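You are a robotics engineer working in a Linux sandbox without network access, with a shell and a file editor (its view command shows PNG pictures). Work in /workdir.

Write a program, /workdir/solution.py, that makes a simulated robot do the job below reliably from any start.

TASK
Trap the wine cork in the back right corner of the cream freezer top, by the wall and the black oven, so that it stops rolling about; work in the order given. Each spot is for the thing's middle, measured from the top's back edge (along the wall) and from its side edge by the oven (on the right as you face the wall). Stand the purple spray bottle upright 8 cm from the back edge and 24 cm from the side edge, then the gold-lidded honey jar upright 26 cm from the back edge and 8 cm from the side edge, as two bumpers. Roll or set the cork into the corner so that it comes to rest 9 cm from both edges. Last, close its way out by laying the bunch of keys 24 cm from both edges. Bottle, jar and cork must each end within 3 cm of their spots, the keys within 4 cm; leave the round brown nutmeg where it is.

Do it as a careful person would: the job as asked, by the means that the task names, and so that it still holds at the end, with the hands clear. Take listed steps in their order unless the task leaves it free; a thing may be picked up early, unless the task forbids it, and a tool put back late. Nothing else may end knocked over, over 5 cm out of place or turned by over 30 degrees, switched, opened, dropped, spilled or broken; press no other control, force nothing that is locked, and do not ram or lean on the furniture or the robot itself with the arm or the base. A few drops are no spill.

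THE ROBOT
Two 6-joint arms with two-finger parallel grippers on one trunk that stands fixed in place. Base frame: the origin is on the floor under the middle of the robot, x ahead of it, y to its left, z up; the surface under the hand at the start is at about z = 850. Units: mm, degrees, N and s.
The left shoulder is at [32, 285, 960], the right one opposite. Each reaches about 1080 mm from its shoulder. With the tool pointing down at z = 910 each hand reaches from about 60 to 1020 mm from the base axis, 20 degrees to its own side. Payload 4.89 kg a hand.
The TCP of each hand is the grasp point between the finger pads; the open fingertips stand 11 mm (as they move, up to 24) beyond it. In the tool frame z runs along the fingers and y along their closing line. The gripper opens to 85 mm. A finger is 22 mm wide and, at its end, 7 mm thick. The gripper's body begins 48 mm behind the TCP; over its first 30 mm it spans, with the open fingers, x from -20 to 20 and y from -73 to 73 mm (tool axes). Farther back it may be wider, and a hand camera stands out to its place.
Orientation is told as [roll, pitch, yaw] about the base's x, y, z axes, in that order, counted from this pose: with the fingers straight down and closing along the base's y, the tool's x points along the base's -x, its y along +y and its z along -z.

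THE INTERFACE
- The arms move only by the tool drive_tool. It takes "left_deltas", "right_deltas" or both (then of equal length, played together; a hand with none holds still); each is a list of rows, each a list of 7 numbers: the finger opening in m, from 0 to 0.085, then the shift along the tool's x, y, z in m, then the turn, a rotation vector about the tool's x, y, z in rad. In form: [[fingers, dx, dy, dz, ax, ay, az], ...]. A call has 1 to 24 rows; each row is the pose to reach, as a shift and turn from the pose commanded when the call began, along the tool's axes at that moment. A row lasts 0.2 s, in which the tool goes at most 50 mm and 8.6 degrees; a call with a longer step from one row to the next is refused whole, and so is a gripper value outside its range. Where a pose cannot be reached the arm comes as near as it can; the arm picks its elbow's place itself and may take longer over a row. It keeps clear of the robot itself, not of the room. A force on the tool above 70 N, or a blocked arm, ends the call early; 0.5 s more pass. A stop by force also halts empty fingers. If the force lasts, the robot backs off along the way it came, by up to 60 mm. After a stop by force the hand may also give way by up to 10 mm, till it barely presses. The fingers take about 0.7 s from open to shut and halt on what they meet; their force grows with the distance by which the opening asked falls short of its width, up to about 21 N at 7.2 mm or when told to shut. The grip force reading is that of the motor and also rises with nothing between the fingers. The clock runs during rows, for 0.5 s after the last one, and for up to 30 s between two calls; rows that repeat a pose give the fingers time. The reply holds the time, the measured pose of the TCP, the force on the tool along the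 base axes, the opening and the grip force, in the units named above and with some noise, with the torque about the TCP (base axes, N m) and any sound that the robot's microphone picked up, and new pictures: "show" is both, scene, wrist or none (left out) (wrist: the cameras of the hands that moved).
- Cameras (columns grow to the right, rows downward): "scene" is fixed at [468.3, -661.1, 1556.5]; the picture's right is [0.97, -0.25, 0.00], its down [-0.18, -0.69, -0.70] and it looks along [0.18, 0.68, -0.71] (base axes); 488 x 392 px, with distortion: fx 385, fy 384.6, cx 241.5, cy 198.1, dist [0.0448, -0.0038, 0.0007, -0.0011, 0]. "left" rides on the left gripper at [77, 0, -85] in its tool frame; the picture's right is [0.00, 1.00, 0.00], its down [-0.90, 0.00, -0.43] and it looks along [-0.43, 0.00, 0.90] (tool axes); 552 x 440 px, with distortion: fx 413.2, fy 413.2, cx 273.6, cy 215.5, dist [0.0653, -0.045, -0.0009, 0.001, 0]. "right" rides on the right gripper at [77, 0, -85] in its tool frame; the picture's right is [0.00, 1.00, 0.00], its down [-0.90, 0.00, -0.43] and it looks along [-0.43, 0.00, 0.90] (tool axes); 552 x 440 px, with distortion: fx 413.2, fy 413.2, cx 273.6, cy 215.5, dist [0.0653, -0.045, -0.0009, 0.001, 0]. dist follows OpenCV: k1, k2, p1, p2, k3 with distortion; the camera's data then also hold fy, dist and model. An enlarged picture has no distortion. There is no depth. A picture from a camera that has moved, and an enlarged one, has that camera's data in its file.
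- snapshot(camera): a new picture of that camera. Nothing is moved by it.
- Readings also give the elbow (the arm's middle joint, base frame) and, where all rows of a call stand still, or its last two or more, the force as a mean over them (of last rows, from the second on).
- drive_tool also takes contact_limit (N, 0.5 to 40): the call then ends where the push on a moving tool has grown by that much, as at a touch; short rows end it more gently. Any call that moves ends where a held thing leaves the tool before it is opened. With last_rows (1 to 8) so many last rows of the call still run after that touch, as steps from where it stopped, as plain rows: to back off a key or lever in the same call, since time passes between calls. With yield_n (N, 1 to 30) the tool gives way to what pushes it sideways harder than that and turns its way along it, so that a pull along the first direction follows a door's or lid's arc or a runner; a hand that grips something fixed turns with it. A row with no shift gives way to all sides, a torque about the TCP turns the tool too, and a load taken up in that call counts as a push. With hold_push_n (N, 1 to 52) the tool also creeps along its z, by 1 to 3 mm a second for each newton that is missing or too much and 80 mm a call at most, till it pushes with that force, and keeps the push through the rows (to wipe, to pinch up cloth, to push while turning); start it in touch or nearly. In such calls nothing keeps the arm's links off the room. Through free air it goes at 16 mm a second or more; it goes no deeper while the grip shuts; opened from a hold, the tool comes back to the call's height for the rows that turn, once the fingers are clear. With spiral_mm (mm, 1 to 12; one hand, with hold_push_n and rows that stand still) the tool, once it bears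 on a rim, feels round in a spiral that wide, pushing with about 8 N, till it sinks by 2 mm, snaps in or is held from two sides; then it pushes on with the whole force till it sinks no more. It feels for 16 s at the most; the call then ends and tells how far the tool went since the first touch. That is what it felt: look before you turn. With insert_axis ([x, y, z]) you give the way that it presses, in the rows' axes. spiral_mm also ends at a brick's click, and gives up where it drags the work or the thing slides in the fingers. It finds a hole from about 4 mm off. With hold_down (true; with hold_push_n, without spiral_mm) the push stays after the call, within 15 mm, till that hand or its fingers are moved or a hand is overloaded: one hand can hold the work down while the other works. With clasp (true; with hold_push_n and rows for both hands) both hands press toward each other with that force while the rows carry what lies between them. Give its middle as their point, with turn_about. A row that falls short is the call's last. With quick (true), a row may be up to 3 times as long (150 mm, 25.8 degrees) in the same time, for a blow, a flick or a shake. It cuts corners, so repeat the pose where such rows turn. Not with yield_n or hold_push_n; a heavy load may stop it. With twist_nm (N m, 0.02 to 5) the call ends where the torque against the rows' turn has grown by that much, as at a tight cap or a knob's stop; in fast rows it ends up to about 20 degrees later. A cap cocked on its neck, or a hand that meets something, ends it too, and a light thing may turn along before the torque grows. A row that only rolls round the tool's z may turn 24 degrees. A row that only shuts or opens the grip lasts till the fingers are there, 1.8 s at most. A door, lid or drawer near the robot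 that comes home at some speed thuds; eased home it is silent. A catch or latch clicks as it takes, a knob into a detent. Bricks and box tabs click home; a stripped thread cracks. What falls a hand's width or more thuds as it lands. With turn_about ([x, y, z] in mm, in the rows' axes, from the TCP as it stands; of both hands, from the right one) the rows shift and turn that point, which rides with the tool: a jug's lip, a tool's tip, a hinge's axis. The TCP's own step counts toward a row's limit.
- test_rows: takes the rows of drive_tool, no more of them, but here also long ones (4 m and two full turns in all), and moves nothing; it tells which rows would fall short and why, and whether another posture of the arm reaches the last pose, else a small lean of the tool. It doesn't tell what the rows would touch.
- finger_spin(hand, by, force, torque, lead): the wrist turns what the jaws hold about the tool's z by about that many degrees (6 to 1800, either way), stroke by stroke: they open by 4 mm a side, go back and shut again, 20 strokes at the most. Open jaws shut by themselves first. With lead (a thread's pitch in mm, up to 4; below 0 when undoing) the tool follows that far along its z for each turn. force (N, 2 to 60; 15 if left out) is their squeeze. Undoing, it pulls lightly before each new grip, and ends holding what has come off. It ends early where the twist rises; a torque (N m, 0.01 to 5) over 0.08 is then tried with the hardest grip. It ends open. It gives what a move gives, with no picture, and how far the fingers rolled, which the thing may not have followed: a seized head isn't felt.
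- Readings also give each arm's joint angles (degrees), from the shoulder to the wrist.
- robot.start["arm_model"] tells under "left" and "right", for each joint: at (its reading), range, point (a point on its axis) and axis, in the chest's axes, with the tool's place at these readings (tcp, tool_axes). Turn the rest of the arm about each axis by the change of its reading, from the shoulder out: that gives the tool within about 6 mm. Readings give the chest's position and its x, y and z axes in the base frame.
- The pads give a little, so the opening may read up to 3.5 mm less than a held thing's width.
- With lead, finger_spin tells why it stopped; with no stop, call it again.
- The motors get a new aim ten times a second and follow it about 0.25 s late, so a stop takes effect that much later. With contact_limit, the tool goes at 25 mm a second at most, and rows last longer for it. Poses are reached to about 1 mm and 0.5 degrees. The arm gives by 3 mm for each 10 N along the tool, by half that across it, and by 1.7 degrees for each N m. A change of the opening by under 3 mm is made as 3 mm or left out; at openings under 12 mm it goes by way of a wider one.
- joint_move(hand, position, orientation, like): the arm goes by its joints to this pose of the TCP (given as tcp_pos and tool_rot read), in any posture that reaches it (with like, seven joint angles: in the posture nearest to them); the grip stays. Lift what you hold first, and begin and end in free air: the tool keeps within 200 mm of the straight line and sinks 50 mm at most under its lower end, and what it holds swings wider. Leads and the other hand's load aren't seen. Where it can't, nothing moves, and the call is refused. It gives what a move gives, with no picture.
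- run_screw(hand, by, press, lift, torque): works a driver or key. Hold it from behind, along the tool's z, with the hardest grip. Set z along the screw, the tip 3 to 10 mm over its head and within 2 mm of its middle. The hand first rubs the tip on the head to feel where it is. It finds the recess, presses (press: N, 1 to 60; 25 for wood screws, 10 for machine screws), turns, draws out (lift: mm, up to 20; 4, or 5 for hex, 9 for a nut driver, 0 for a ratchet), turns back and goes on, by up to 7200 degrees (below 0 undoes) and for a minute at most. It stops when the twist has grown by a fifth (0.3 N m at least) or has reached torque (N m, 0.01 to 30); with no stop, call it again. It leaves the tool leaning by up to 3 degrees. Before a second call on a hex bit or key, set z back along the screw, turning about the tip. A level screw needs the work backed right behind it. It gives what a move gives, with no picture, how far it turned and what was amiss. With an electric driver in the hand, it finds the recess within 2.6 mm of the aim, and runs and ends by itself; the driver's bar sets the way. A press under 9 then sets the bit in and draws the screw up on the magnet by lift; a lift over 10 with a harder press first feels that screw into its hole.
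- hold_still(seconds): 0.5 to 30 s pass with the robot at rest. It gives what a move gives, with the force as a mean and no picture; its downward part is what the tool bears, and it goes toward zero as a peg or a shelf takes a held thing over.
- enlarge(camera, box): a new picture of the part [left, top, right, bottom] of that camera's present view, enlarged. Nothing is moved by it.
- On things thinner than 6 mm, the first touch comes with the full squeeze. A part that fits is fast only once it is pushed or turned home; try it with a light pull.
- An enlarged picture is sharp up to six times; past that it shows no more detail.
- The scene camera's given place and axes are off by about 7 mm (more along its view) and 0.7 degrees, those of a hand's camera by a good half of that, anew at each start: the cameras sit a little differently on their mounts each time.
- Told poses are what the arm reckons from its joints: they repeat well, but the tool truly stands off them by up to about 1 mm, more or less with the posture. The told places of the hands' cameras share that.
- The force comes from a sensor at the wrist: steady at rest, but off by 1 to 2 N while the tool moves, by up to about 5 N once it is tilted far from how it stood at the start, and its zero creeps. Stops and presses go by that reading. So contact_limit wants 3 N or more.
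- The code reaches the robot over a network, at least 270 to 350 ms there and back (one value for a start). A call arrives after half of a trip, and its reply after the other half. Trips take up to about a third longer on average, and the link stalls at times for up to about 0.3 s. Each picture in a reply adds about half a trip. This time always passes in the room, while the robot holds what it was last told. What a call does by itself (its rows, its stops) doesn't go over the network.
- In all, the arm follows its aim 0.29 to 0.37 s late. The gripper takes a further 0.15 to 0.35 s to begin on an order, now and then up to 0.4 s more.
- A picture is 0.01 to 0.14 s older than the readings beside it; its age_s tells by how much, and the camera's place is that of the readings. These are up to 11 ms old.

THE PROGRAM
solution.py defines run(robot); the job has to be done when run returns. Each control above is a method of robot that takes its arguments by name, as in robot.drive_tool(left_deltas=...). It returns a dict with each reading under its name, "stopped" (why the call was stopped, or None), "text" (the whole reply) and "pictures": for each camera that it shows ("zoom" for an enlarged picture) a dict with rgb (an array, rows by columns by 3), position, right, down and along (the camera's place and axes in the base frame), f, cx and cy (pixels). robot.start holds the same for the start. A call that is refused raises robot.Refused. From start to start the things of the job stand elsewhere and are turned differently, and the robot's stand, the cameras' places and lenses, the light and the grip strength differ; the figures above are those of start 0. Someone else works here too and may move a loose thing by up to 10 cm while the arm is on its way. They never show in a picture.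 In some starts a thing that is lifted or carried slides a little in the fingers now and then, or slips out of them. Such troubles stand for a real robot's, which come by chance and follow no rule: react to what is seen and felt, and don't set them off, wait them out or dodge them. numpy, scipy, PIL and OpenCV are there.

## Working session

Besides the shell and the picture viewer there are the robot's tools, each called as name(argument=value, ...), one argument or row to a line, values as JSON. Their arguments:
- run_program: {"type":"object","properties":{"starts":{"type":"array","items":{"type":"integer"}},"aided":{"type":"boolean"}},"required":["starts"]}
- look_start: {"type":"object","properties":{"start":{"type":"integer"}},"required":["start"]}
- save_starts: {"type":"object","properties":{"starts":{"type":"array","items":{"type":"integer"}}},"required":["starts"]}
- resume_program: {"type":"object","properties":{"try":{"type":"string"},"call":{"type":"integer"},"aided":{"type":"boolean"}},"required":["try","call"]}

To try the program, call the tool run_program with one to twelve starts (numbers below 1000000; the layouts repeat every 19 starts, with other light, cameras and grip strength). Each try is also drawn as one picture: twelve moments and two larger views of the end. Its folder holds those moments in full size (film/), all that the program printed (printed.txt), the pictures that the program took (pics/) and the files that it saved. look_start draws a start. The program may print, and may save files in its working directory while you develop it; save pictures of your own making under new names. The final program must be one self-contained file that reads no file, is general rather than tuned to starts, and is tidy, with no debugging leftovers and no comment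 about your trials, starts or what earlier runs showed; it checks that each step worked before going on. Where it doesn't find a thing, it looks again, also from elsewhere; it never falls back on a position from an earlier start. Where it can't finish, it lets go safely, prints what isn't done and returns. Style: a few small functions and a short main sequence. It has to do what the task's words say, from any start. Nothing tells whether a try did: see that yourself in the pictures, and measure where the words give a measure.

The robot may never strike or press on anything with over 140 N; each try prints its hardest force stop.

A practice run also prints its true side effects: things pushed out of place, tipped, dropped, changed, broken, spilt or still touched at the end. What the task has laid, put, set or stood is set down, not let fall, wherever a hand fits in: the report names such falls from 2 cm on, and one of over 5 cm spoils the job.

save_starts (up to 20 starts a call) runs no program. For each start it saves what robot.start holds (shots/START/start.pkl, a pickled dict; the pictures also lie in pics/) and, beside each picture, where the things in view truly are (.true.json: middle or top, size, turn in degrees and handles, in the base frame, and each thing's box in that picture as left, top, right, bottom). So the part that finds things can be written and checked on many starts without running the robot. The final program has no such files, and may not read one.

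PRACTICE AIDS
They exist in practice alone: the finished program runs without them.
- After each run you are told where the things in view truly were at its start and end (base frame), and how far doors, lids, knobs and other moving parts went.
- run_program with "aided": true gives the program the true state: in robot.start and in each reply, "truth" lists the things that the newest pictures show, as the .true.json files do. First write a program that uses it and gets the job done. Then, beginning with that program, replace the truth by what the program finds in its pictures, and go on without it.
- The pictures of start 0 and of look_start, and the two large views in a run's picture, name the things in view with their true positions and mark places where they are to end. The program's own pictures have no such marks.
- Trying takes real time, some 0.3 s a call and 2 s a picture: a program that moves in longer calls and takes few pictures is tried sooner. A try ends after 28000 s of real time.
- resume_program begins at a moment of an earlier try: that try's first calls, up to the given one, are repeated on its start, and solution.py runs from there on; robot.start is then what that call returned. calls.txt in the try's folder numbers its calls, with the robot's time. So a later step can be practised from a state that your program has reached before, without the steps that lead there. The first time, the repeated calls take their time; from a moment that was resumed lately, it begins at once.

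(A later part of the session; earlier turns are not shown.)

run_program(
  starts=[17,16,10,18,32,34,4,5,11,6,9,12],
)

```text
start 17: the program ran to its end; ended at 368 s after 127 calls; force stops 0; side effects: none; picture: runs/011_start17/film.png
truly, at the start (base frame, mm): spray bottle middle [741.0, 4.0, 943.0], turned -85.0 degrees; freezer top top [661.0, -39.0, 850.0], turned -135.0 degrees; honey jar middle [347.0, -30.0, 900.0], turned -170.0 degrees; cork middle [420.0, -178.0, 860.0], turned 94.0 degrees; key bunch middle [708.0, 190.0, 856.0], turned -91.0 degrees; nutmeg middle [711.0, -237.0, 858.0], turned -135.0 degrees; eighth door key middle [676.0, 154.0, 855.0], turned to 0.0 degrees (shut -14.0, open 14.0); seventh door key middle [674.0, 160.0, 851.0], turned to 0.0 degrees (shut -14.0, open 14.0); fifth door key middle [703.0, 133.0, 855.0], turned to 0.0 degrees (shut -14.0, open 14.0); sixth door key middle [715.0, 134.0, 858.0], turned to 0.0 degrees (shut -14.0, open 14.0); fourth door key middle [710.0, 132.0, 851.0], turned to 0.0 degrees (shut -14.0, open 14.0); third door key middle [739.0, 171.0, 858.0], turned to -0.0 degrees (shut -14.0, open 14.0); second door key middle [740.0, 156.0, 855.0], turned to -0.0 degrees (shut -14.0, open 14.0); first door key middle [741.0, 165.0, 851.0], turned to 0.0 degrees (shut -14.0, open 14.0)
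truly, at the end (base frame, mm): spray bottle middle [835.0, 85.0, 943.0], turned 15.0 degrees; freezer top top [661.0, -39.0, 850.0], turned -135.0 degrees; honey jar middle [826.0, -154.0, 900.0], turned -168.0 degrees; cork middle [937.0, -28.0, 860.0], turned 35.0 degrees; key bunch middle [726.0, -12.0, 856.0], turned -85.0 degrees
truly, parts that move: eighth door key turns from -14 (shut) to 14 (open) degrees: 0 at the start, 0 to 0 on the way, -0 at the end; seventh door key turns from -14 (shut) to 14 (open) degrees: 0 at the start, -0.8 to 0 on the way, -0.8 at the end; fifth door key turns from -14 (shut) to 14 (open) degrees: 0 at the start, 0 to 0 on the way, -0 at the end; sixth door key turns from -14 (shut) to 14 (open) degrees: 0 at the start, 0 to 0 on the way, 0 at the end; fourth door key turns from -14 (shut) to 14 (open) degrees: 0 at the start, -0.4 to 0 on the way, -0.4 at the end; third door key turns from -14 (shut) to 14 (open) degrees: -0 at the start, -0 to -0 on the way, 0 at the end; second door key turns from -14 (shut) to 14 (open) degrees: -0 at the start, -0 to -0 on the way, 0 at the end; first door key turns from -14 (shut) to 14 (open) degrees: 0 at the start, -0.2 to 0 on the way, -0.2 at the end
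Looking again: the left arm stopped: stopped in row 13 (left hand): the force on the tool changed by as much as was asked; the commanded pose now lies on the row's line, as far along as the tool got.

start 16: the program ran to its end; ended at 385 s after 133 calls; force stops 0; side effects: none; picture: runs/011_start16/film.png
truly, at the start (base frame, mm): spray bottle middle [976.0, -23.0, 943.0], turned -147.0 degrees; freezer top top [697.0, -4.0, 850.0], turned -135.0 degrees; honey jar middle [559.0, -149.0, 900.0], turned 147.0 degrees; cork middle [708.0, -163.0, 860.0], turned 178.0 degrees; key bunch middle [722.0, 211.0, 856.0], turned -105.0 degrees; nutmeg middle [736.0, -269.0, 858.0], turned -135.0 degrees; eighth door key middle [683.0, 185.0, 855.0], turned to 0.0 degrees (shut -14.0, open 14.0); seventh door key middle [683.0, 192.0, 851.0], turned to 0.0 degrees (shut -14.0, open 14.0); fifth door key middle [703.0, 158.0, 855.0], turned to 0.0 degrees (shut -14.0, open 14.0); sixth door key middle [715.0, 156.0, 858.0], turned to 0.0 degrees (shut -14.0, open 14.0); fourth door key middle [710.0, 156.0, 851.0], turned to 0.0 degrees (shut -14.0, open 14.0); third door key middle [747.0, 186.0, 858.0], turned to -0.0 degrees (shut -14.0, open 14.0); second door key middle [745.0, 170.0, 855.0], turned to -0.0 degrees (shut -14.0, open 14.0); first door key middle [748.0, 179.0, 851.0], turned to 0.0 degrees (shut -14.0, open 14.0)
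truly, at the end (base frame, mm): spray bottle middle [881.0, 124.0, 943.0], turned -145.0 degrees; freezer top top [697.0, -4.0, 850.0], turned -135.0 degrees; honey jar middle [864.0, -122.0, 900.0], turned 148.0 degrees; cork middle [973.0, 6.0, 860.0], turned -165.0 degrees; key bunch middle [767.0, 20.0, 856.0], turned -105.0 degrees
truly, parts that move: eighth door key turns from -14 (shut) to 14 (open) degrees: 0 at the start, -0.1 to 0 on the way, -0.1 at the end; seventh door key turns from -14 (shut) to 14 (open) degrees: 0 at the start, -0.4 to 0 on the way, -0.4 at the end; fifth door key turns from -14 (shut) to 14 (open) degrees: 0 at the start, -0.1 to 0 on the way, -0.1 at the end; sixth door key turns from -14 (shut) to 14 (open) degrees: 0 at the start, -0.1 to 0 on the way, -0.1 at the end; fourth door key turns from -14 (shut) to 14 (open) degrees: 0 at the start, -0.3 to 0 on the way, -0.3 at the end; third door key turns from -14 (shut) to 14 (open) degrees: -0 at the start, -0 to -0 on the way, 0 at the end; second door key turns from -14 (shut) to 14 (open) degrees: -0 at the start, -0.1 to -0 on the way, -0.1 at the end; first door key turns from -14 (shut) to 14 (open) degrees: 0 at the start, 0 to 0 on the way, -0 at the end
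Looking again: the jar is no longer where it was.

start 10: the program ran to its end; ended at 425 s after 139 calls; force stops 0; side effects: none; picture: runs/011_start10/film.png
truly, at the start (base frame, mm): spray bottle middle [843.0, -184.0, 943.0], turned -119.0 degrees; freezer top top [732.0, -39.0, 850.0], turned -135.0 degrees; honey jar middle [557.0, 81.0, 900.0], turned 31.0 degrees; cork middle [660.0, -249.0, 860.0], turned -42.0 degrees; key bunch middle [623.0, 191.0, 856.0], turned -90.0 degrees; eighth door key middle [592.0, 155.0, 855.0], turned to 0.0 degrees (shut -14.0, open 14.0); seventh door key middle [590.0, 161.0, 851.0], turned to 0.0 degrees (shut -14.0, open 14.0); fifth door key middle [619.0, 134.0, 855.0], turned to 0.0 degrees (shut -14.0, open 14.0); sixth door key middle [630.0, 135.0, 858.0], turned to 0.0 degrees (shut -14.0, open 14.0); fourth door key middle [626.0, 134.0, 851.0], turned to 0.0 degrees (shut -14.0, open 14.0); third door key middle [654.0, 173.0, 858.0], turned to -0.0 degrees (shut -14.0, open 14.0); second door key middle [655.0, 157.0, 855.0], turned to -0.0 degrees (shut -14.0, open 14.0); first door key middle [656.0, 167.0, 851.0], turned to 0.0 degrees (shut -14.0, open 14.0); nutmeg middle [724.0, -294.0, 858.0], turned -135.0 degrees
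truly, at the end (base frame, mm): spray bottle middle [911.0, 84.0, 943.0], turned -125.0 degrees; freezer top top [732.0, -39.0, 850.0], turned -135.0 degrees; honey jar middle [898.0, -154.0, 900.0], turned 37.0 degrees; cork middle [1013.0, -27.0, 861.0], turned -165.0 degrees; key bunch middle [796.0, -10.0, 856.0], turned -85.0 degrees
truly, parts that move: eighth door key turns from -14 (shut) to 14 (open) degrees: 0 at the start, 0 to 0 on the way, -0 at the end; seventh door key turns from -14 (shut) to 14 (open) degrees: 0 at the start, -0.3 to 0 on the way, -0.3 at the end; fifth door key turns from -14 (shut) to 14 (open) degrees: 0 at the start, 0 to 0 on the way, 0 at the end; sixth door key turns from -14 (shut) to 14 (open) degrees: 0 at the start, 0 to 0 on the way, 0 at the end; fourth door key turns from -14 (shut) to 14 (open) degrees: 0 at the start, -0.9 to 0 on the way, -0.9 at the end; third door key turns from -14 (shut) to 14 (open) degrees: -0 at the start, -0 to -0 on the way, 0 at the end; second door key turns from -14 (shut) to 14 (open) degrees: -0 at the start, -0 to -0 on the way, 0 at the end; first door key turns from -14 (shut) to 14 (open) degrees: 0 at the start, -0.2 to 0 on the way, -0.2 at the end
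Looking again: the right arm stopped: stopped in row 4 (right hand): the force on the tool changed by as much as was asked; the commanded pose now lies on the row's line, as far along as the tool got.

start 18: the program ran to its end; ended at 482 s after 171 calls; force stops 0; side effects: none; picture: runs/011_start18/film.png
truly, at the start (base frame, mm): spray bottle middle [770.0, 66.0, 943.0], turned 65.0 degrees; freezer top top [661.0, -39.0, 850.0], turned -135.0 degrees; honey jar middle [523.0, -156.0, 900.0], turned -45.0 degrees; cork middle [751.0, -163.0, 860.0], turned -148.0 degrees; key bunch middle [590.0, 234.0, 856.0], turned -81.0 degrees; spray trigger middle [757.0, 39.0, 991.0], turned to -0.0 degrees (shut 0.0, open 20.0); eighth door key middle [565.0, 193.0, 855.0], turned to 0.0 degrees (shut -14.0, open 14.0); sixth door key middle [606.0, 180.0, 858.0], turned to 0.0 degrees (shut -14.0, open 14.0); fifth door key middle [595.0, 177.0, 855.0], turned to 0.0 degrees (shut -14.0, open 14.0); seventh door key middle [562.0, 200.0, 851.0], turned to 0.0 degrees (shut -14.0, open 14.0); fourth door key middle [602.0, 178.0, 851.0], turned to 0.0 degrees (shut -14.0, open 14.0); nutmeg middle [644.0, -247.0, 858.0], turned -135.0 degrees; third door key middle [623.0, 221.0, 858.0], turned to -0.0 degrees (shut -14.0, open 14.0); second door key middle [628.0, 205.0, 855.0], turned to -0.0 degrees (shut -14.0, open 14.0); first door key middle [627.0, 215.0, 851.0], turned to 0.0 degrees (shut -14.0, open 14.0)
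truly, at the end (base frame, mm): spray bottle middle [833.0, 83.0, 943.0], turned 35.0 degrees; freezer top top [661.0, -39.0, 850.0], turned -135.0 degrees; honey jar middle [823.0, -154.0, 900.0], turned -22.0 degrees; cork middle [935.0, -28.0, 860.0], turned -145.0 degrees; key bunch middle [723.0, -14.0, 856.0], turned -75.0 degrees; nutmeg middle [644.0, -247.0, 858.0], turned -135.0 degrees
truly, parts that move: spray trigger turns from 0 (shut) to 20 (open) degrees: -0 at the start, -0 to -0 on the way, -0 at the end; eighth door key turns from -14 (shut) to 14 (open) degrees: 0 at the start, -0.3 to 0 on the way, -0.3 at the end; sixth door key turns from -14 (shut) to 14 (open) degrees: 0 at the start, -0.2 to 0.5 on the way, 0.5 at the end; fifth door key turns from -14 (shut) to 14 (open) degrees: 0 at the start, -0.1 to 0 on the way, -0.1 at the end; seventh door key turns from -14 (shut) to 14 (open) degrees: 0 at the start, -14 to 0 on the way, -14 at the end; fourth door key turns from -14 (shut) to 14 (open) degrees: 0 at the start, -0.1 to 5.4 on the way, 5.3 at the end; third door key turns from -14 (shut) to 14 (open) degrees: -0 at the start, -0.5 to -0 on the way, -0.5 at the end; second door key turns from -14 (shut) to 14 (open) degrees: -0 at the start, -0 to 0.2 on the way, 0.2 at the end
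Looking again: the right arm stopped: stopped in row 3 (right hand): the force on the tool changed by as much as was asked; the commanded pose now lies on the row's line, as far along as the tool got.
Looking again: the right arm stopped: stopped in row 3 (right hand): the held thing left the tool; the commanded pose is now the measured one.
Looking again: the left arm stopped: stopped in row 12 (left hand): the held thing left the tool; the commanded pose is now the measured one.

start 32: the program ran to its end; ended at 374 s after 130 calls; force stops 0; side effects: none; picture: runs/011_start32/film.png
truly, at the start (base frame, mm): spray bottle middle [677.0, -49.0, 943.0], turned -2.0 degrees; freezer top top [661.0, -39.0, 850.0], turned -135.0 degrees; honey jar middle [502.0, -81.0, 900.0], turned -3.0 degrees; cork middle [532.0, 45.0, 860.0], turned 131.0 degrees; key bunch middle [576.0, 197.0, 856.0], turned -76.0 degrees; spray trigger middle [648.0, -47.0, 991.0], turned to -0.0 degrees (shut 0.0, open 20.0); seventh door key middle [550.0, 160.0, 851.0], turned to 0.0 degrees (shut -14.0, open 14.0); eighth door key middle [554.0, 154.0, 855.0], turned to 0.0 degrees (shut -14.0, open 14.0); third door key middle [610.0, 187.0, 858.0], turned to -0.0 degrees (shut -14.0, open 14.0); first door key middle [614.0, 181.0, 851.0], turned to 0.0 degrees (shut -14.0, open 14.0); second door key middle [615.0, 172.0, 855.0], turned to -0.0 degrees (shut -14.0, open 14.0); sixth door key middle [596.0, 144.0, 858.0], turned to 0.0 degrees (shut -14.0, open 14.0); fifth door key middle [585.0, 141.0, 855.0], turned to 0.0 degrees (shut -14.0, open 14.0); fourth door key middle [592.0, 142.0, 851.0], turned to 0.0 degrees (shut -14.0, open 14.0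); nutmeg middle [626.0, -230.0, 858.0], turned -135.0 degrees
truly, at the end (base frame, mm): spray bottle middle [832.0, 82.0, 943.0], turned 16.0 degrees; freezer top top [661.0, -39.0, 850.0], turned -135.0 degrees; honey jar middle [827.0, -156.0, 900.0], turned -3.0 degrees; cork middle [937.0, -29.0, 860.0], turned -155.0 degrees; key bunch middle [724.0, -14.0, 856.0], turned -75.0 degrees; nutmeg middle [626.0, -230.0, 858.0], turned -135.0 degrees
truly, parts that move: spray trigger turns from 0 (shut) to 20 (open) degrees: -0 at the start, -0 to -0 on the way, -0 at the end; seventh door key turns from -14 (shut) to 14 (open) degrees: 0 at the start, -0.3 to 0 on the way, -0.3 at the end; eighth door key turns from -14 (shut) to 14 (open) degrees: 0 at the start, -0.2 to 0 on the way, -0.2 at the end; third door key turns from -14 (shut) to 14 (open) degrees: -0 at the start, -0.1 to -0 on the way, -0.1 at the end; first door key turns from -14 (shut) to 14 (open) degrees: 0 at the start, -0.2 to 0 on the way, -0.2 at the end; second door key turns from -14 (shut) to 14 (open) degrees: -0 at the start, -0.3 to -0 on the way, -0.3 at the end; sixth door key turns from -14 (shut) to 14 (open) degrees: 0 at the start, -0.3 to 0 on the way, -0.3 at the end; fifth door key turns from -14 (shut) to 14 (open) degrees: 0 at the start, -0.2 to 0 on the way, -0.2 at the end
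Looking again: the left arm stopped: stopped in row 6 (left hand): the force on the tool changed by as much as was asked; the commanded pose now lies on the row's line, as far along as the tool got.

start 34: the program ran to its end; ended at 499 s after 174 calls; force stops 0; side effects: none; picture: runs/011_start34/film.png
truly, at the start (base frame, mm): spray bottle middle [940.0, -62.0, 943.0], turned -53.0 degrees; freezer top top [661.0, -39.0, 850.0], turned -135.0 degrees; honey jar middle [394.0, 15.0, 900.0], turned 35.0 degrees; cork middle [679.0, -10.0, 860.0], turned 90.0 degrees; key bunch middle [524.0, 164.0, 856.0], turned -70.0 degrees; third door key middle [559.0, 158.0, 858.0], turned to -0.0 degrees (shut -14.0, open 14.0); nutmeg middle [700.0, -303.0, 858.0], turned -135.0 degrees; second door key middle [566.0, 144.0, 855.0], turned to -0.0 degrees (shut -14.0, open 14.0); sixth door key middle [550.0, 114.0, 858.0], turned to 0.0 degrees (shut -14.0, open 14.0); first door key middle [564.0, 153.0, 851.0], turned to 0.0 degrees (shut -14.0, open 14.0); eighth door key middle [507.0, 120.0, 855.0], turned to 0.0 degrees (shut -14.0, open 14.0); seventh door key middle [503.0, 125.0, 851.0], turned to 0.0 degrees (shut -14.0, open 14.0); fifth door key middle [540.0, 109.0, 855.0], turned to 0.0 degrees (shut -14.0, open 14.0); fourth door key middle [546.0, 111.0, 851.0], turned to 0.0 degrees (shut -14.0, open 14.0)
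truly, at the end (base frame, mm): spray bottle middle [832.0, 87.0, 943.0], turned -25.0 degrees; freezer top top [661.0, -39.0, 850.0], turned -135.0 degrees; honey jar middle [824.0, -155.0, 900.0], turned 33.0 degrees; cork middle [938.0, -28.0, 861.0], turned -165.0 degrees; key bunch middle [718.0, -17.0, 856.0], turned -65.0 degrees
truly, parts that move: third door key turns from -14 (shut) to 14 (open) degrees: -0 at the start, -0 to -0 on the way, 0 at the end; second door key turns from -14 (shut) to 14 (open) degrees: -0 at the start, -0 to -0 on the way, -0 at the end; sixth door key turns from -14 (shut) to 14 (open) degrees: 0 at the start, 0 to 0 on the way, -0 at the end; first door key turns from -14 (shut) to 14 (open) degrees: 0 at the start, -0.2 to 0 on the way, -0.1 at the end; eighth door key turns from -14 (shut) to 14 (open) degrees: 0 at the start, 0 to 0 on the way, -0 at the end; seventh door key turns from -14 (shut) to 14 (open) degrees: 0 at the start, -0.1 to 0 on the way, -0.1 at the end; fifth door key turns from -14 (shut) to 14 (open) degrees: 0 at the start, -0.1 to 0 on the way, -0.1 at the end; fourth door key turns from -14 (shut) to 14 (open) degrees: 0 at the start, -0.9 to 0 on the way, -0.9 at the end
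Looking again: the left arm stopped: stopped in row 14 (left hand): the force on the tool changed by as much as was asked; the commanded pose now lies on the row's line, as far along as the tool got.
Looking again: the bottle did not come off the top.
Looking again: the cork is no longer where it was.

start 4: the program ran to its end; ended at 355 s after 119 calls; force stops 0; side effects: none; picture: runs/011_start4/film.png
truly, at the start (base frame, mm): spray bottle middle [970.0, -78.0, 943.0], turned 53.0 degrees; freezer top top [697.0, -4.0, 850.0], turned -135.0 degrees; honey jar middle [419.0, -82.0, 900.0], turned -29.0 degrees; cork middle [583.0, -8.0, 860.0], turned -118.0 degrees; key bunch middle [563.0, 192.0, 856.0], turned -91.0 degrees; eighth door key middle [531.0, 156.0, 855.0], turned to 0.0 degrees (shut -14.0, open 14.0); seventh door key middle [529.0, 163.0, 851.0], turned to 0.0 degrees (shut -14.0, open 14.0); sixth door key middle [570.0, 136.0, 858.0], turned to 0.0 degrees (shut -14.0, open 14.0); third door key middle [594.0, 173.0, 858.0], turned to -0.0 degrees (shut -14.0, open 14.0); fifth door key middle [558.0, 135.0, 855.0], turned to 0.0 degrees (shut -14.0, open 14.0); second door key middle [595.0, 157.0, 855.0], turned to -0.0 degrees (shut -14.0, open 14.0); fourth door key middle [565.0, 134.0, 851.0], turned to 0.0 degrees (shut -14.0, open 14.0); first door key middle [596.0, 167.0, 851.0], turned to 0.0 degrees (shut -14.0, open 14.0); nutmeg middle [671.0, -276.0, 858.0], turned -135.0 degrees
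truly, at the end (base frame, mm): spray bottle middle [871.0, 120.0, 943.0], turned 15.0 degrees; freezer top top [697.0, -4.0, 850.0], turned -135.0 degrees; honey jar middle [863.0, -118.0, 900.0], turned -28.0 degrees; cork middle [975.0, 9.0, 860.0], turned -145.0 degrees; key bunch middle [761.0, 25.0, 856.0], turned -85.0 degrees; nutmeg middle [671.0, -276.0, 858.0], turned -135.0 degrees
truly, parts that move: eighth door key turns from -14 (shut) to 14 (open) degrees: 0 at the start, -0.1 to 0 on the way, -0.1 at the end; seventh door key turns from -14 (shut) to 14 (open) degrees: 0 at the start, -0.1 to 0 on the way, -0.1 at the end; sixth door key turns from -14 (shut) to 14 (open) degrees: 0 at the start, -0.2 to 0 on the way, -0.2 at the end; third door key turns from -14 (shut) to 14 (open) degrees: -0 at the start, -0.1 to -0 on the way, -0.1 at the end; fifth door key turns from -14 (shut) to 14 (open) degrees: 0 at the start, -0.2 to 0 on the way, -0.2 at the end; second door key turns from -14 (shut) to 14 (open) degrees: -0 at the start, -0.2 to -0 on the way, -0.2 at the end; fourth door key turns from -14 (shut) to 14 (open) degrees: 0 at the start, -0.6 to 0 on the way, -0.5 at the end; first door key turns from -14 (shut) to 14 (open) degrees: 0 at the start, -0.1 to 0 on the way, -0.1 at the end

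start 5: the program ran to its end; ended at 466 s after 160 calls; force stops 0; side effects: none; picture: runs/011_start5/film.png
truly, at the start (base frame, mm): spray bottle middle [973.0, -13.0, 943.0], turned -97.0 degrees; freezer top top [732.0, -39.0, 850.0], turned -135.0 degrees; honey jar middle [585.0, -112.0, 900.0], turned -118.0 degrees; cork middle [643.0, 64.0, 860.0], turned -138.0 degrees; key bunch middle [774.0, 171.0, 856.0], turned -82.0 degrees; nutmeg middle [786.0, -233.0, 858.0], turned -135.0 degrees; seventh door key middle [745.0, 137.0, 851.0], turned to 0.0 degrees (shut -14.0, open 14.0); eighth door key middle [748.0, 131.0, 855.0], turned to 0.0 degrees (shut -14.0, open 14.0); fifth door key middle [778.0, 114.0, 855.0], turned to 0.0 degrees (shut -14.0, open 14.0); sixth door key middle [789.0, 117.0, 858.0], turned to 0.0 degrees (shut -14.0, open 14.0); fourth door key middle [784.0, 115.0, 851.0], turned to 0.0 degrees (shut -14.0, open 14.0); third door key middle [807.0, 157.0, 858.0], turned to -0.0 degrees (shut -14.0, open 14.0); second door key middle [811.0, 142.0, 855.0], turned to -0.0 degrees (shut -14.0, open 14.0); first door key middle [810.0, 152.0, 851.0], turned to 0.0 degrees (shut -14.0, open 14.0)
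truly, at the end (base frame, mm): spray bottle middle [913.0, 88.0, 943.0], turned -125.0 degrees; freezer top top [732.0, -39.0, 850.0], turned -135.0 degrees; honey jar middle [897.0, -155.0, 900.0], turned -126.0 degrees; cork middle [1007.0, -28.0, 860.0], turned -167.0 degrees; key bunch middle [793.0, -16.0, 856.0], turned -76.0 degrees
truly, parts that move: seventh door key turns from -14 (shut) to 14 (open) degrees: 0 at the start, -0.2 to 0 on the way, -0.2 at the end; eighth door key turns from -14 (shut) to 14 (open) degrees: 0 at the start, 0 to 0 on the way, -0 at the end; fifth door key turns from -14 (shut) to 14 (open) degrees: 0 at the start, -0.1 to 0 on the way, -0.1 at the end; sixth door key turns from -14 (shut) to 14 (open) degrees: 0 at the start, -0.1 to 0 on the way, -0.1 at the end; fourth door key turns from -14 (shut) to 14 (open) degrees: 0 at the start, -0.2 to 0 on the way, -0.2 at the end; third door key turns from -14 (shut) to 14 (open) degrees: -0 at the start, -0 to -0 on the way, -0 at the end; second door key turns from -14 (shut) to 14 (open) degrees: -0 at the start, -0 to -0 on the way, -0 at the end; first door key turns from -14 (shut) to 14 (open) degrees: 0 at the start, -0.1 to 0 on the way, -0 at the end
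Looking again: the right arm stopped: stopped in row 5 (right hand): the force on the tool changed by as much as was asked; the commanded pose now lies on the row's line, as far along as the tool got.
Looking again: the jar is not properly in the fingers.

start 11: the program ran to its end; ended at 426 s after 138 calls; force stops 0; side effects: none; picture: runs/011_start11/film.png
truly, at the start (base frame, mm): spray bottle middle [857.0, -74.0, 943.0], turned 75.0 degrees; freezer top top [732.0, -39.0, 850.0], turned -135.0 degrees; honey jar middle [482.0, 52.0, 900.0], turned 74.0 degrees; cork middle [750.0, 60.0, 860.0], turned 178.0 degrees; key bunch middle [684.0, 195.0, 856.0], turned -72.0 degrees; eighth door key middle [666.0, 151.0, 855.0], turned to 0.0 degrees (shut -14.0, open 14.0); seventh door key middle [662.0, 157.0, 851.0], turned to 0.0 degrees (shut -14.0, open 14.0); fifth door key middle [698.0, 139.0, 855.0], turned to 0.0 degrees (shut -14.0, open 14.0); sixth door key middle [708.0, 144.0, 858.0], turned to 0.0 degrees (shut -14.0, open 14.0); third door key middle [719.0, 187.0, 858.0], turned to -0.0 degrees (shut -14.0, open 14.0); fourth door key middle [704.0, 141.0, 851.0], turned to 0.0 degrees (shut -14.0, open 14.0); second door key middle [725.0, 173.0, 855.0], turned to -0.0 degrees (shut -14.0, open 14.0); first door key middle [723.0, 182.0, 851.0], turned to 0.0 degrees (shut -14.0, open 14.0); spray trigger middle [850.0, -102.0, 991.0], turned to -0.0 degrees (shut 0.0, open 20.0); nutmeg middle [799.0, -220.0, 858.0], turned -135.0 degrees
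truly, at the end (base frame, mm): spray bottle middle [909.0, 83.0, 943.0], turned 55.0 degrees; freezer top top [732.0, -39.0, 850.0], turned -135.0 degrees; honey jar middle [897.0, -153.0, 900.0], turned 77.0 degrees; cork middle [1002.0, -28.0, 861.0], turned -165.0 degrees; key bunch middle [790.0, -15.0, 856.0], turned -65.0 degrees
truly, parts that move: eighth door key turns from -14 (shut) to 14 (open) degrees: 0 at the start, 0 to 0.1 on the way, 0.1 at the end; seventh door key turns from -14 (shut) to 14 (open) degrees: 0 at the start, 0 to 0.1 on the way, 0.1 at the end; fifth door key turns from -14 (shut) to 14 (open) degrees: 0 at the start, 0 to 0.1 on the way, 0.1 at the end; sixth door key turns from -14 (shut) to 14 (open) degrees: 0 at the start, 0 to 0 on the way, 0 at the end; third door key turns from -14 (shut) to 14 (open) degrees: -0 at the start, -0 to -0 on the way, 0 at the end; fourth door key turns from -14 (shut) to 14 (open) degrees: 0 at the start, 0 to 0 on the way, 0 at the end; second door key turns from -14 (shut) to 14 (open) degrees: -0 at the start, -0 to -0 on the way, 0 at the end; first door key turns from -14 (shut) to 14 (open) degrees: 0 at the start, -0.1 to 0.6 on the way, 0.6 at the end
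Looking again: the cork is no longer where it was.

start 6: the program ran to its end; ended at 333 s after 113 calls; force stops 0; side effects: none; picture: runs/011_start6/film.png
truly, at the start (base frame, mm): spray bottle middle [810.0, -214.0, 943.0], turned -56.0 degrees; freezer top top [661.0, -39.0, 850.0], turned -135.0 degrees; honey jar middle [482.0, 20.0, 900.0], turned -55.0 degrees; cork middle [693.0, -105.0, 860.0], turned -164.0 degrees; key bunch middle [647.0, 272.0, 856.0], turned -68.0 degrees; nutmeg middle [621.0, -327.0, 858.0], turned -135.0 degrees; eighth door key middle [632.0, 227.0, 855.0], turned to 0.0 degrees (shut -14.0, open 14.0); seventh door key middle [628.0, 232.0, 851.0], turned to 0.0 degrees (shut -14.0, open 14.0); fifth door key middle [665.0, 218.0, 855.0], turned to 0.0 degrees (shut -14.0, open 14.0); sixth door key middle [675.0, 223.0, 858.0], turned to 0.0 degrees (shut -14.0, open 14.0); third door key middle [682.0, 267.0, 858.0], turned to -0.0 degrees (shut -14.0, open 14.0); fourth door key middle [671.0, 220.0, 851.0], turned to 0.0 degrees (shut -14.0, open 14.0); second door key middle [690.0, 253.0, 855.0], turned to -0.0 degrees (shut -14.0, open 14.0); first door key middle [687.0, 262.0, 851.0], turned to 0.0 degrees (shut -14.0, open 14.0)
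truly, at the end (base frame, mm): spray bottle middle [836.0, 86.0, 943.0], turned 5.0 degrees; freezer top top [661.0, -39.0, 850.0], turned -135.0 degrees; honey jar middle [828.0, -155.0, 900.0], turned -55.0 degrees; cork middle [938.0, -30.0, 860.0], turned -156.0 degrees; key bunch middle [719.0, -14.0, 856.0], turned -65.0 degrees; nutmeg middle [621.0, -327.0, 858.0], turned -135.0 degrees
truly, parts that move: eighth door key turns from -14 (shut) to 14 (open) degrees: 0 at the start, -0.2 to 0 on the way, -0.2 at the end; seventh door key turns from -14 (shut) to 14 (open) degrees: 0 at the start, -0.6 to 0 on the way, -0.6 at the end; fifth door key turns from -14 (shut) to 14 (open) degrees: 0 at the start, -0.3 to 0 on the way, -0.3 at the end; sixth door key turns from -14 (shut) to 14 (open) degrees: 0 at the start, -0.3 to 0 on the way, -0.3 at the end; third door key turns from -14 (shut) to 14 (open) degrees: -0 at the start, -0.2 to -0 on the way, -0.2 at the end; fourth door key turns from -14 (shut) to 14 (open) degrees: 0 at the start, -0.3 to 0 on the way, -0.2 at the end; second door key turns from -14 (shut) to 14 (open) degrees: -0 at the start, -0.3 to -0 on the way, -0.3 at the end; first door key turns from -14 (shut) to 14 (open) degrees: 0 at the start, 0 to 0.3 on the way, 0.3 at the end

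start 9: the program ran to its end; ended at 364 s after 125 calls; force stops 0; side effects: none; picture: runs/011_start9/film.png
truly, at the start (base frame, mm): spray bottle middle [796.0, -97.0, 943.0], turned -49.0 degrees; freezer top top [661.0, -109.0, 850.0], turned -135.0 degrees; honey jar middle [392.0, -114.0, 900.0], turned -67.0 degrees; cork middle [596.0, -182.0, 860.0], turned -135.0 degrees; key bunch middle [642.0, 128.0, 856.0], turned -94.0 degrees; nutmeg middle [616.0, -403.0, 858.0], turned -135.0 degrees; spray trigger middle [777.0, -75.0, 991.0], turned to -0.0 degrees (shut 0.0, open 20.0); eighth door key middle [608.0, 94.0, 855.0], turned to 0.0 degrees (shut -14.0, open 14.0); seventh door key middle [606.0, 100.0, 851.0], turned to 0.0 degrees (shut -14.0, open 14.0); third door key middle [671.0, 107.0, 858.0], turned to -0.0 degrees (shut -14.0, open 14.0); fifth door key middle [633.0, 71.0, 855.0], turned to 0.0 degrees (shut -14.0, open 14.0); sixth door key middle [645.0, 71.0, 858.0], turned to 0.0 degrees (shut -14.0, open 14.0); fourth door key middle [640.0, 70.0, 851.0], turned to 0.0 degrees (shut -14.0, open 14.0); second door key middle [671.0, 91.0, 855.0], turned to -0.0 degrees (shut -14.0, open 14.0); first door key middle [673.0, 101.0, 851.0], turned to 0.0 degrees (shut -14.0, open 14.0)
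truly, at the end (base frame, mm): spray bottle middle [836.0, 16.0, 943.0], turned -35.0 degrees; freezer top top [661.0, -109.0, 850.0], turned -135.0 degrees; honey jar middle [825.0, -226.0, 900.0], turned -68.0 degrees; cork middle [935.0, -99.0, 860.0], turned -156.0 degrees; key bunch middle [726.0, -83.0, 856.0], turned -95.0 degrees; nutmeg middle [616.0, -403.0, 858.0], turned -135.0 degrees
truly, parts that move: spray trigger turns from 0 (shut) to 20 (open) degrees: -0 at the start, -0 to -0 on the way, -0 at the end; eighth door key turns from -14 (shut) to 14 (open) degrees: 0 at the start, 0 to 0 on the way, -0 at the end; seventh door key turns from -14 (shut) to 14 (open) degrees: 0 at the start, -0.1 to 0 on the way, -0.1 at the end; third door key turns from -14 (shut) to 14 (open) degrees: -0 at the start, -0 to -0 on the way, -0 at the end; fifth door key turns from -14 (shut) to 14 (open) degrees: 0 at the start, 0 to 0 on the way, -0 at the end; sixth door key turns from -14 (shut) to 14 (open) degrees: 0 at the start, 0 to 0 on the way, -0 at the end; fourth door key turns from -14 (shut) to 14 (open) degrees: 0 at the start, -0.3 to 0 on the way, -0.3 at the end; second door key turns from -14 (shut) to 14 (open) degrees: -0 at the start, -0 to -0 on the way, -0 at the end
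Looking again: the bottle did not come off the top.

start 12: the program ran to its end; ended at 350 s after 114 calls; force stops 0; side effects: none; picture: runs/011_start12/film.png
truly, at the start (base frame, mm): spray bottle middle [658.0, -125.0, 943.0], turned 148.0 degrees; freezer top top [661.0, -39.0, 850.0], turned -135.0 degrees; honey jar middle [465.0, -37.0, 900.0], turned 30.0 degrees; cork middle [400.0, -141.0, 860.0], turned -84.0 degrees; key bunch middle [681.0, 184.0, 856.0], turned -82.0 degrees; spray trigger middle [683.0, -140.0, 991.0], turned to -0.0 degrees (shut 0.0, open 20.0); seventh door key middle [652.0, 150.0, 851.0], turned to 0.0 degrees (shut -14.0, open 14.0); eighth door key middle [654.0, 144.0, 855.0], turned to 0.0 degrees (shut -14.0, open 14.0); fifth door key middle [684.0, 127.0, 855.0], turned to 0.0 degrees (shut -14.0, open 14.0); sixth door key middle [695.0, 130.0, 858.0], turned to 0.0 degrees (shut -14.0, open 14.0); third door key middle [713.0, 170.0, 858.0], turned to -0.0 degrees (shut -14.0, open 14.0); fourth door key middle [691.0, 127.0, 851.0], turned to 0.0 degrees (shut -14.0, open 14.0); second door key middle [717.0, 155.0, 855.0], turned to -0.0 degrees (shut -14.0, open 14.0); first door key middle [717.0, 164.0, 851.0], turned to 0.0 degrees (shut -14.0, open 14.0); nutmeg middle [620.0, -328.0, 858.0], turned -135.0 degrees
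truly, at the end (base frame, mm): spray bottle middle [840.0, 87.0, 943.0], turned -174.0 degrees; freezer top top [661.0, -39.0, 850.0], turned -135.0 degrees; honey jar middle [827.0, -156.0, 900.0], turned 28.0 degrees; cork middle [939.0, -29.0, 860.0], turned -166.0 degrees; key bunch middle [722.0, -15.0, 856.0], turned -75.0 degrees; nutmeg middle [620.0, -328.0, 858.0], turned -135.0 degrees
truly, parts that move: spray trigger turns from 0 (shut) to 20 (open) degrees: -0 at the start, -0 to -0 on the way, -0 at the end; seventh door key turns from -14 (shut) to 14 (open) degrees: 0 at the start, -0.1 to 0 on the way, -0.1 at the end; eighth door key turns from -14 (shut) to 14 (open) degrees: 0 at the start, 0 to 0 on the way, -0 at the end; fifth door key turns from -14 (shut) to 14 (open) degrees: 0 at the start, 0 to 0 on the way, 0 at the end; sixth door key turns from -14 (shut) to 14 (open) degrees: 0 at the start, 0 to 0 on the way, 0 at the end; third door key turns from -14 (shut) to 14 (open) degrees: -0 at the start, -0 to -0 on the way, -0 at the end; fourth door key turns from -14 (shut) to 14 (open) degrees: 0 at the start, -0.2 to 0 on the way, -0.2 at the end; second door key turns from -14 (shut) to 14 (open) degrees: -0 at the start, -0 to -0 on the way, 0 at the end
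```

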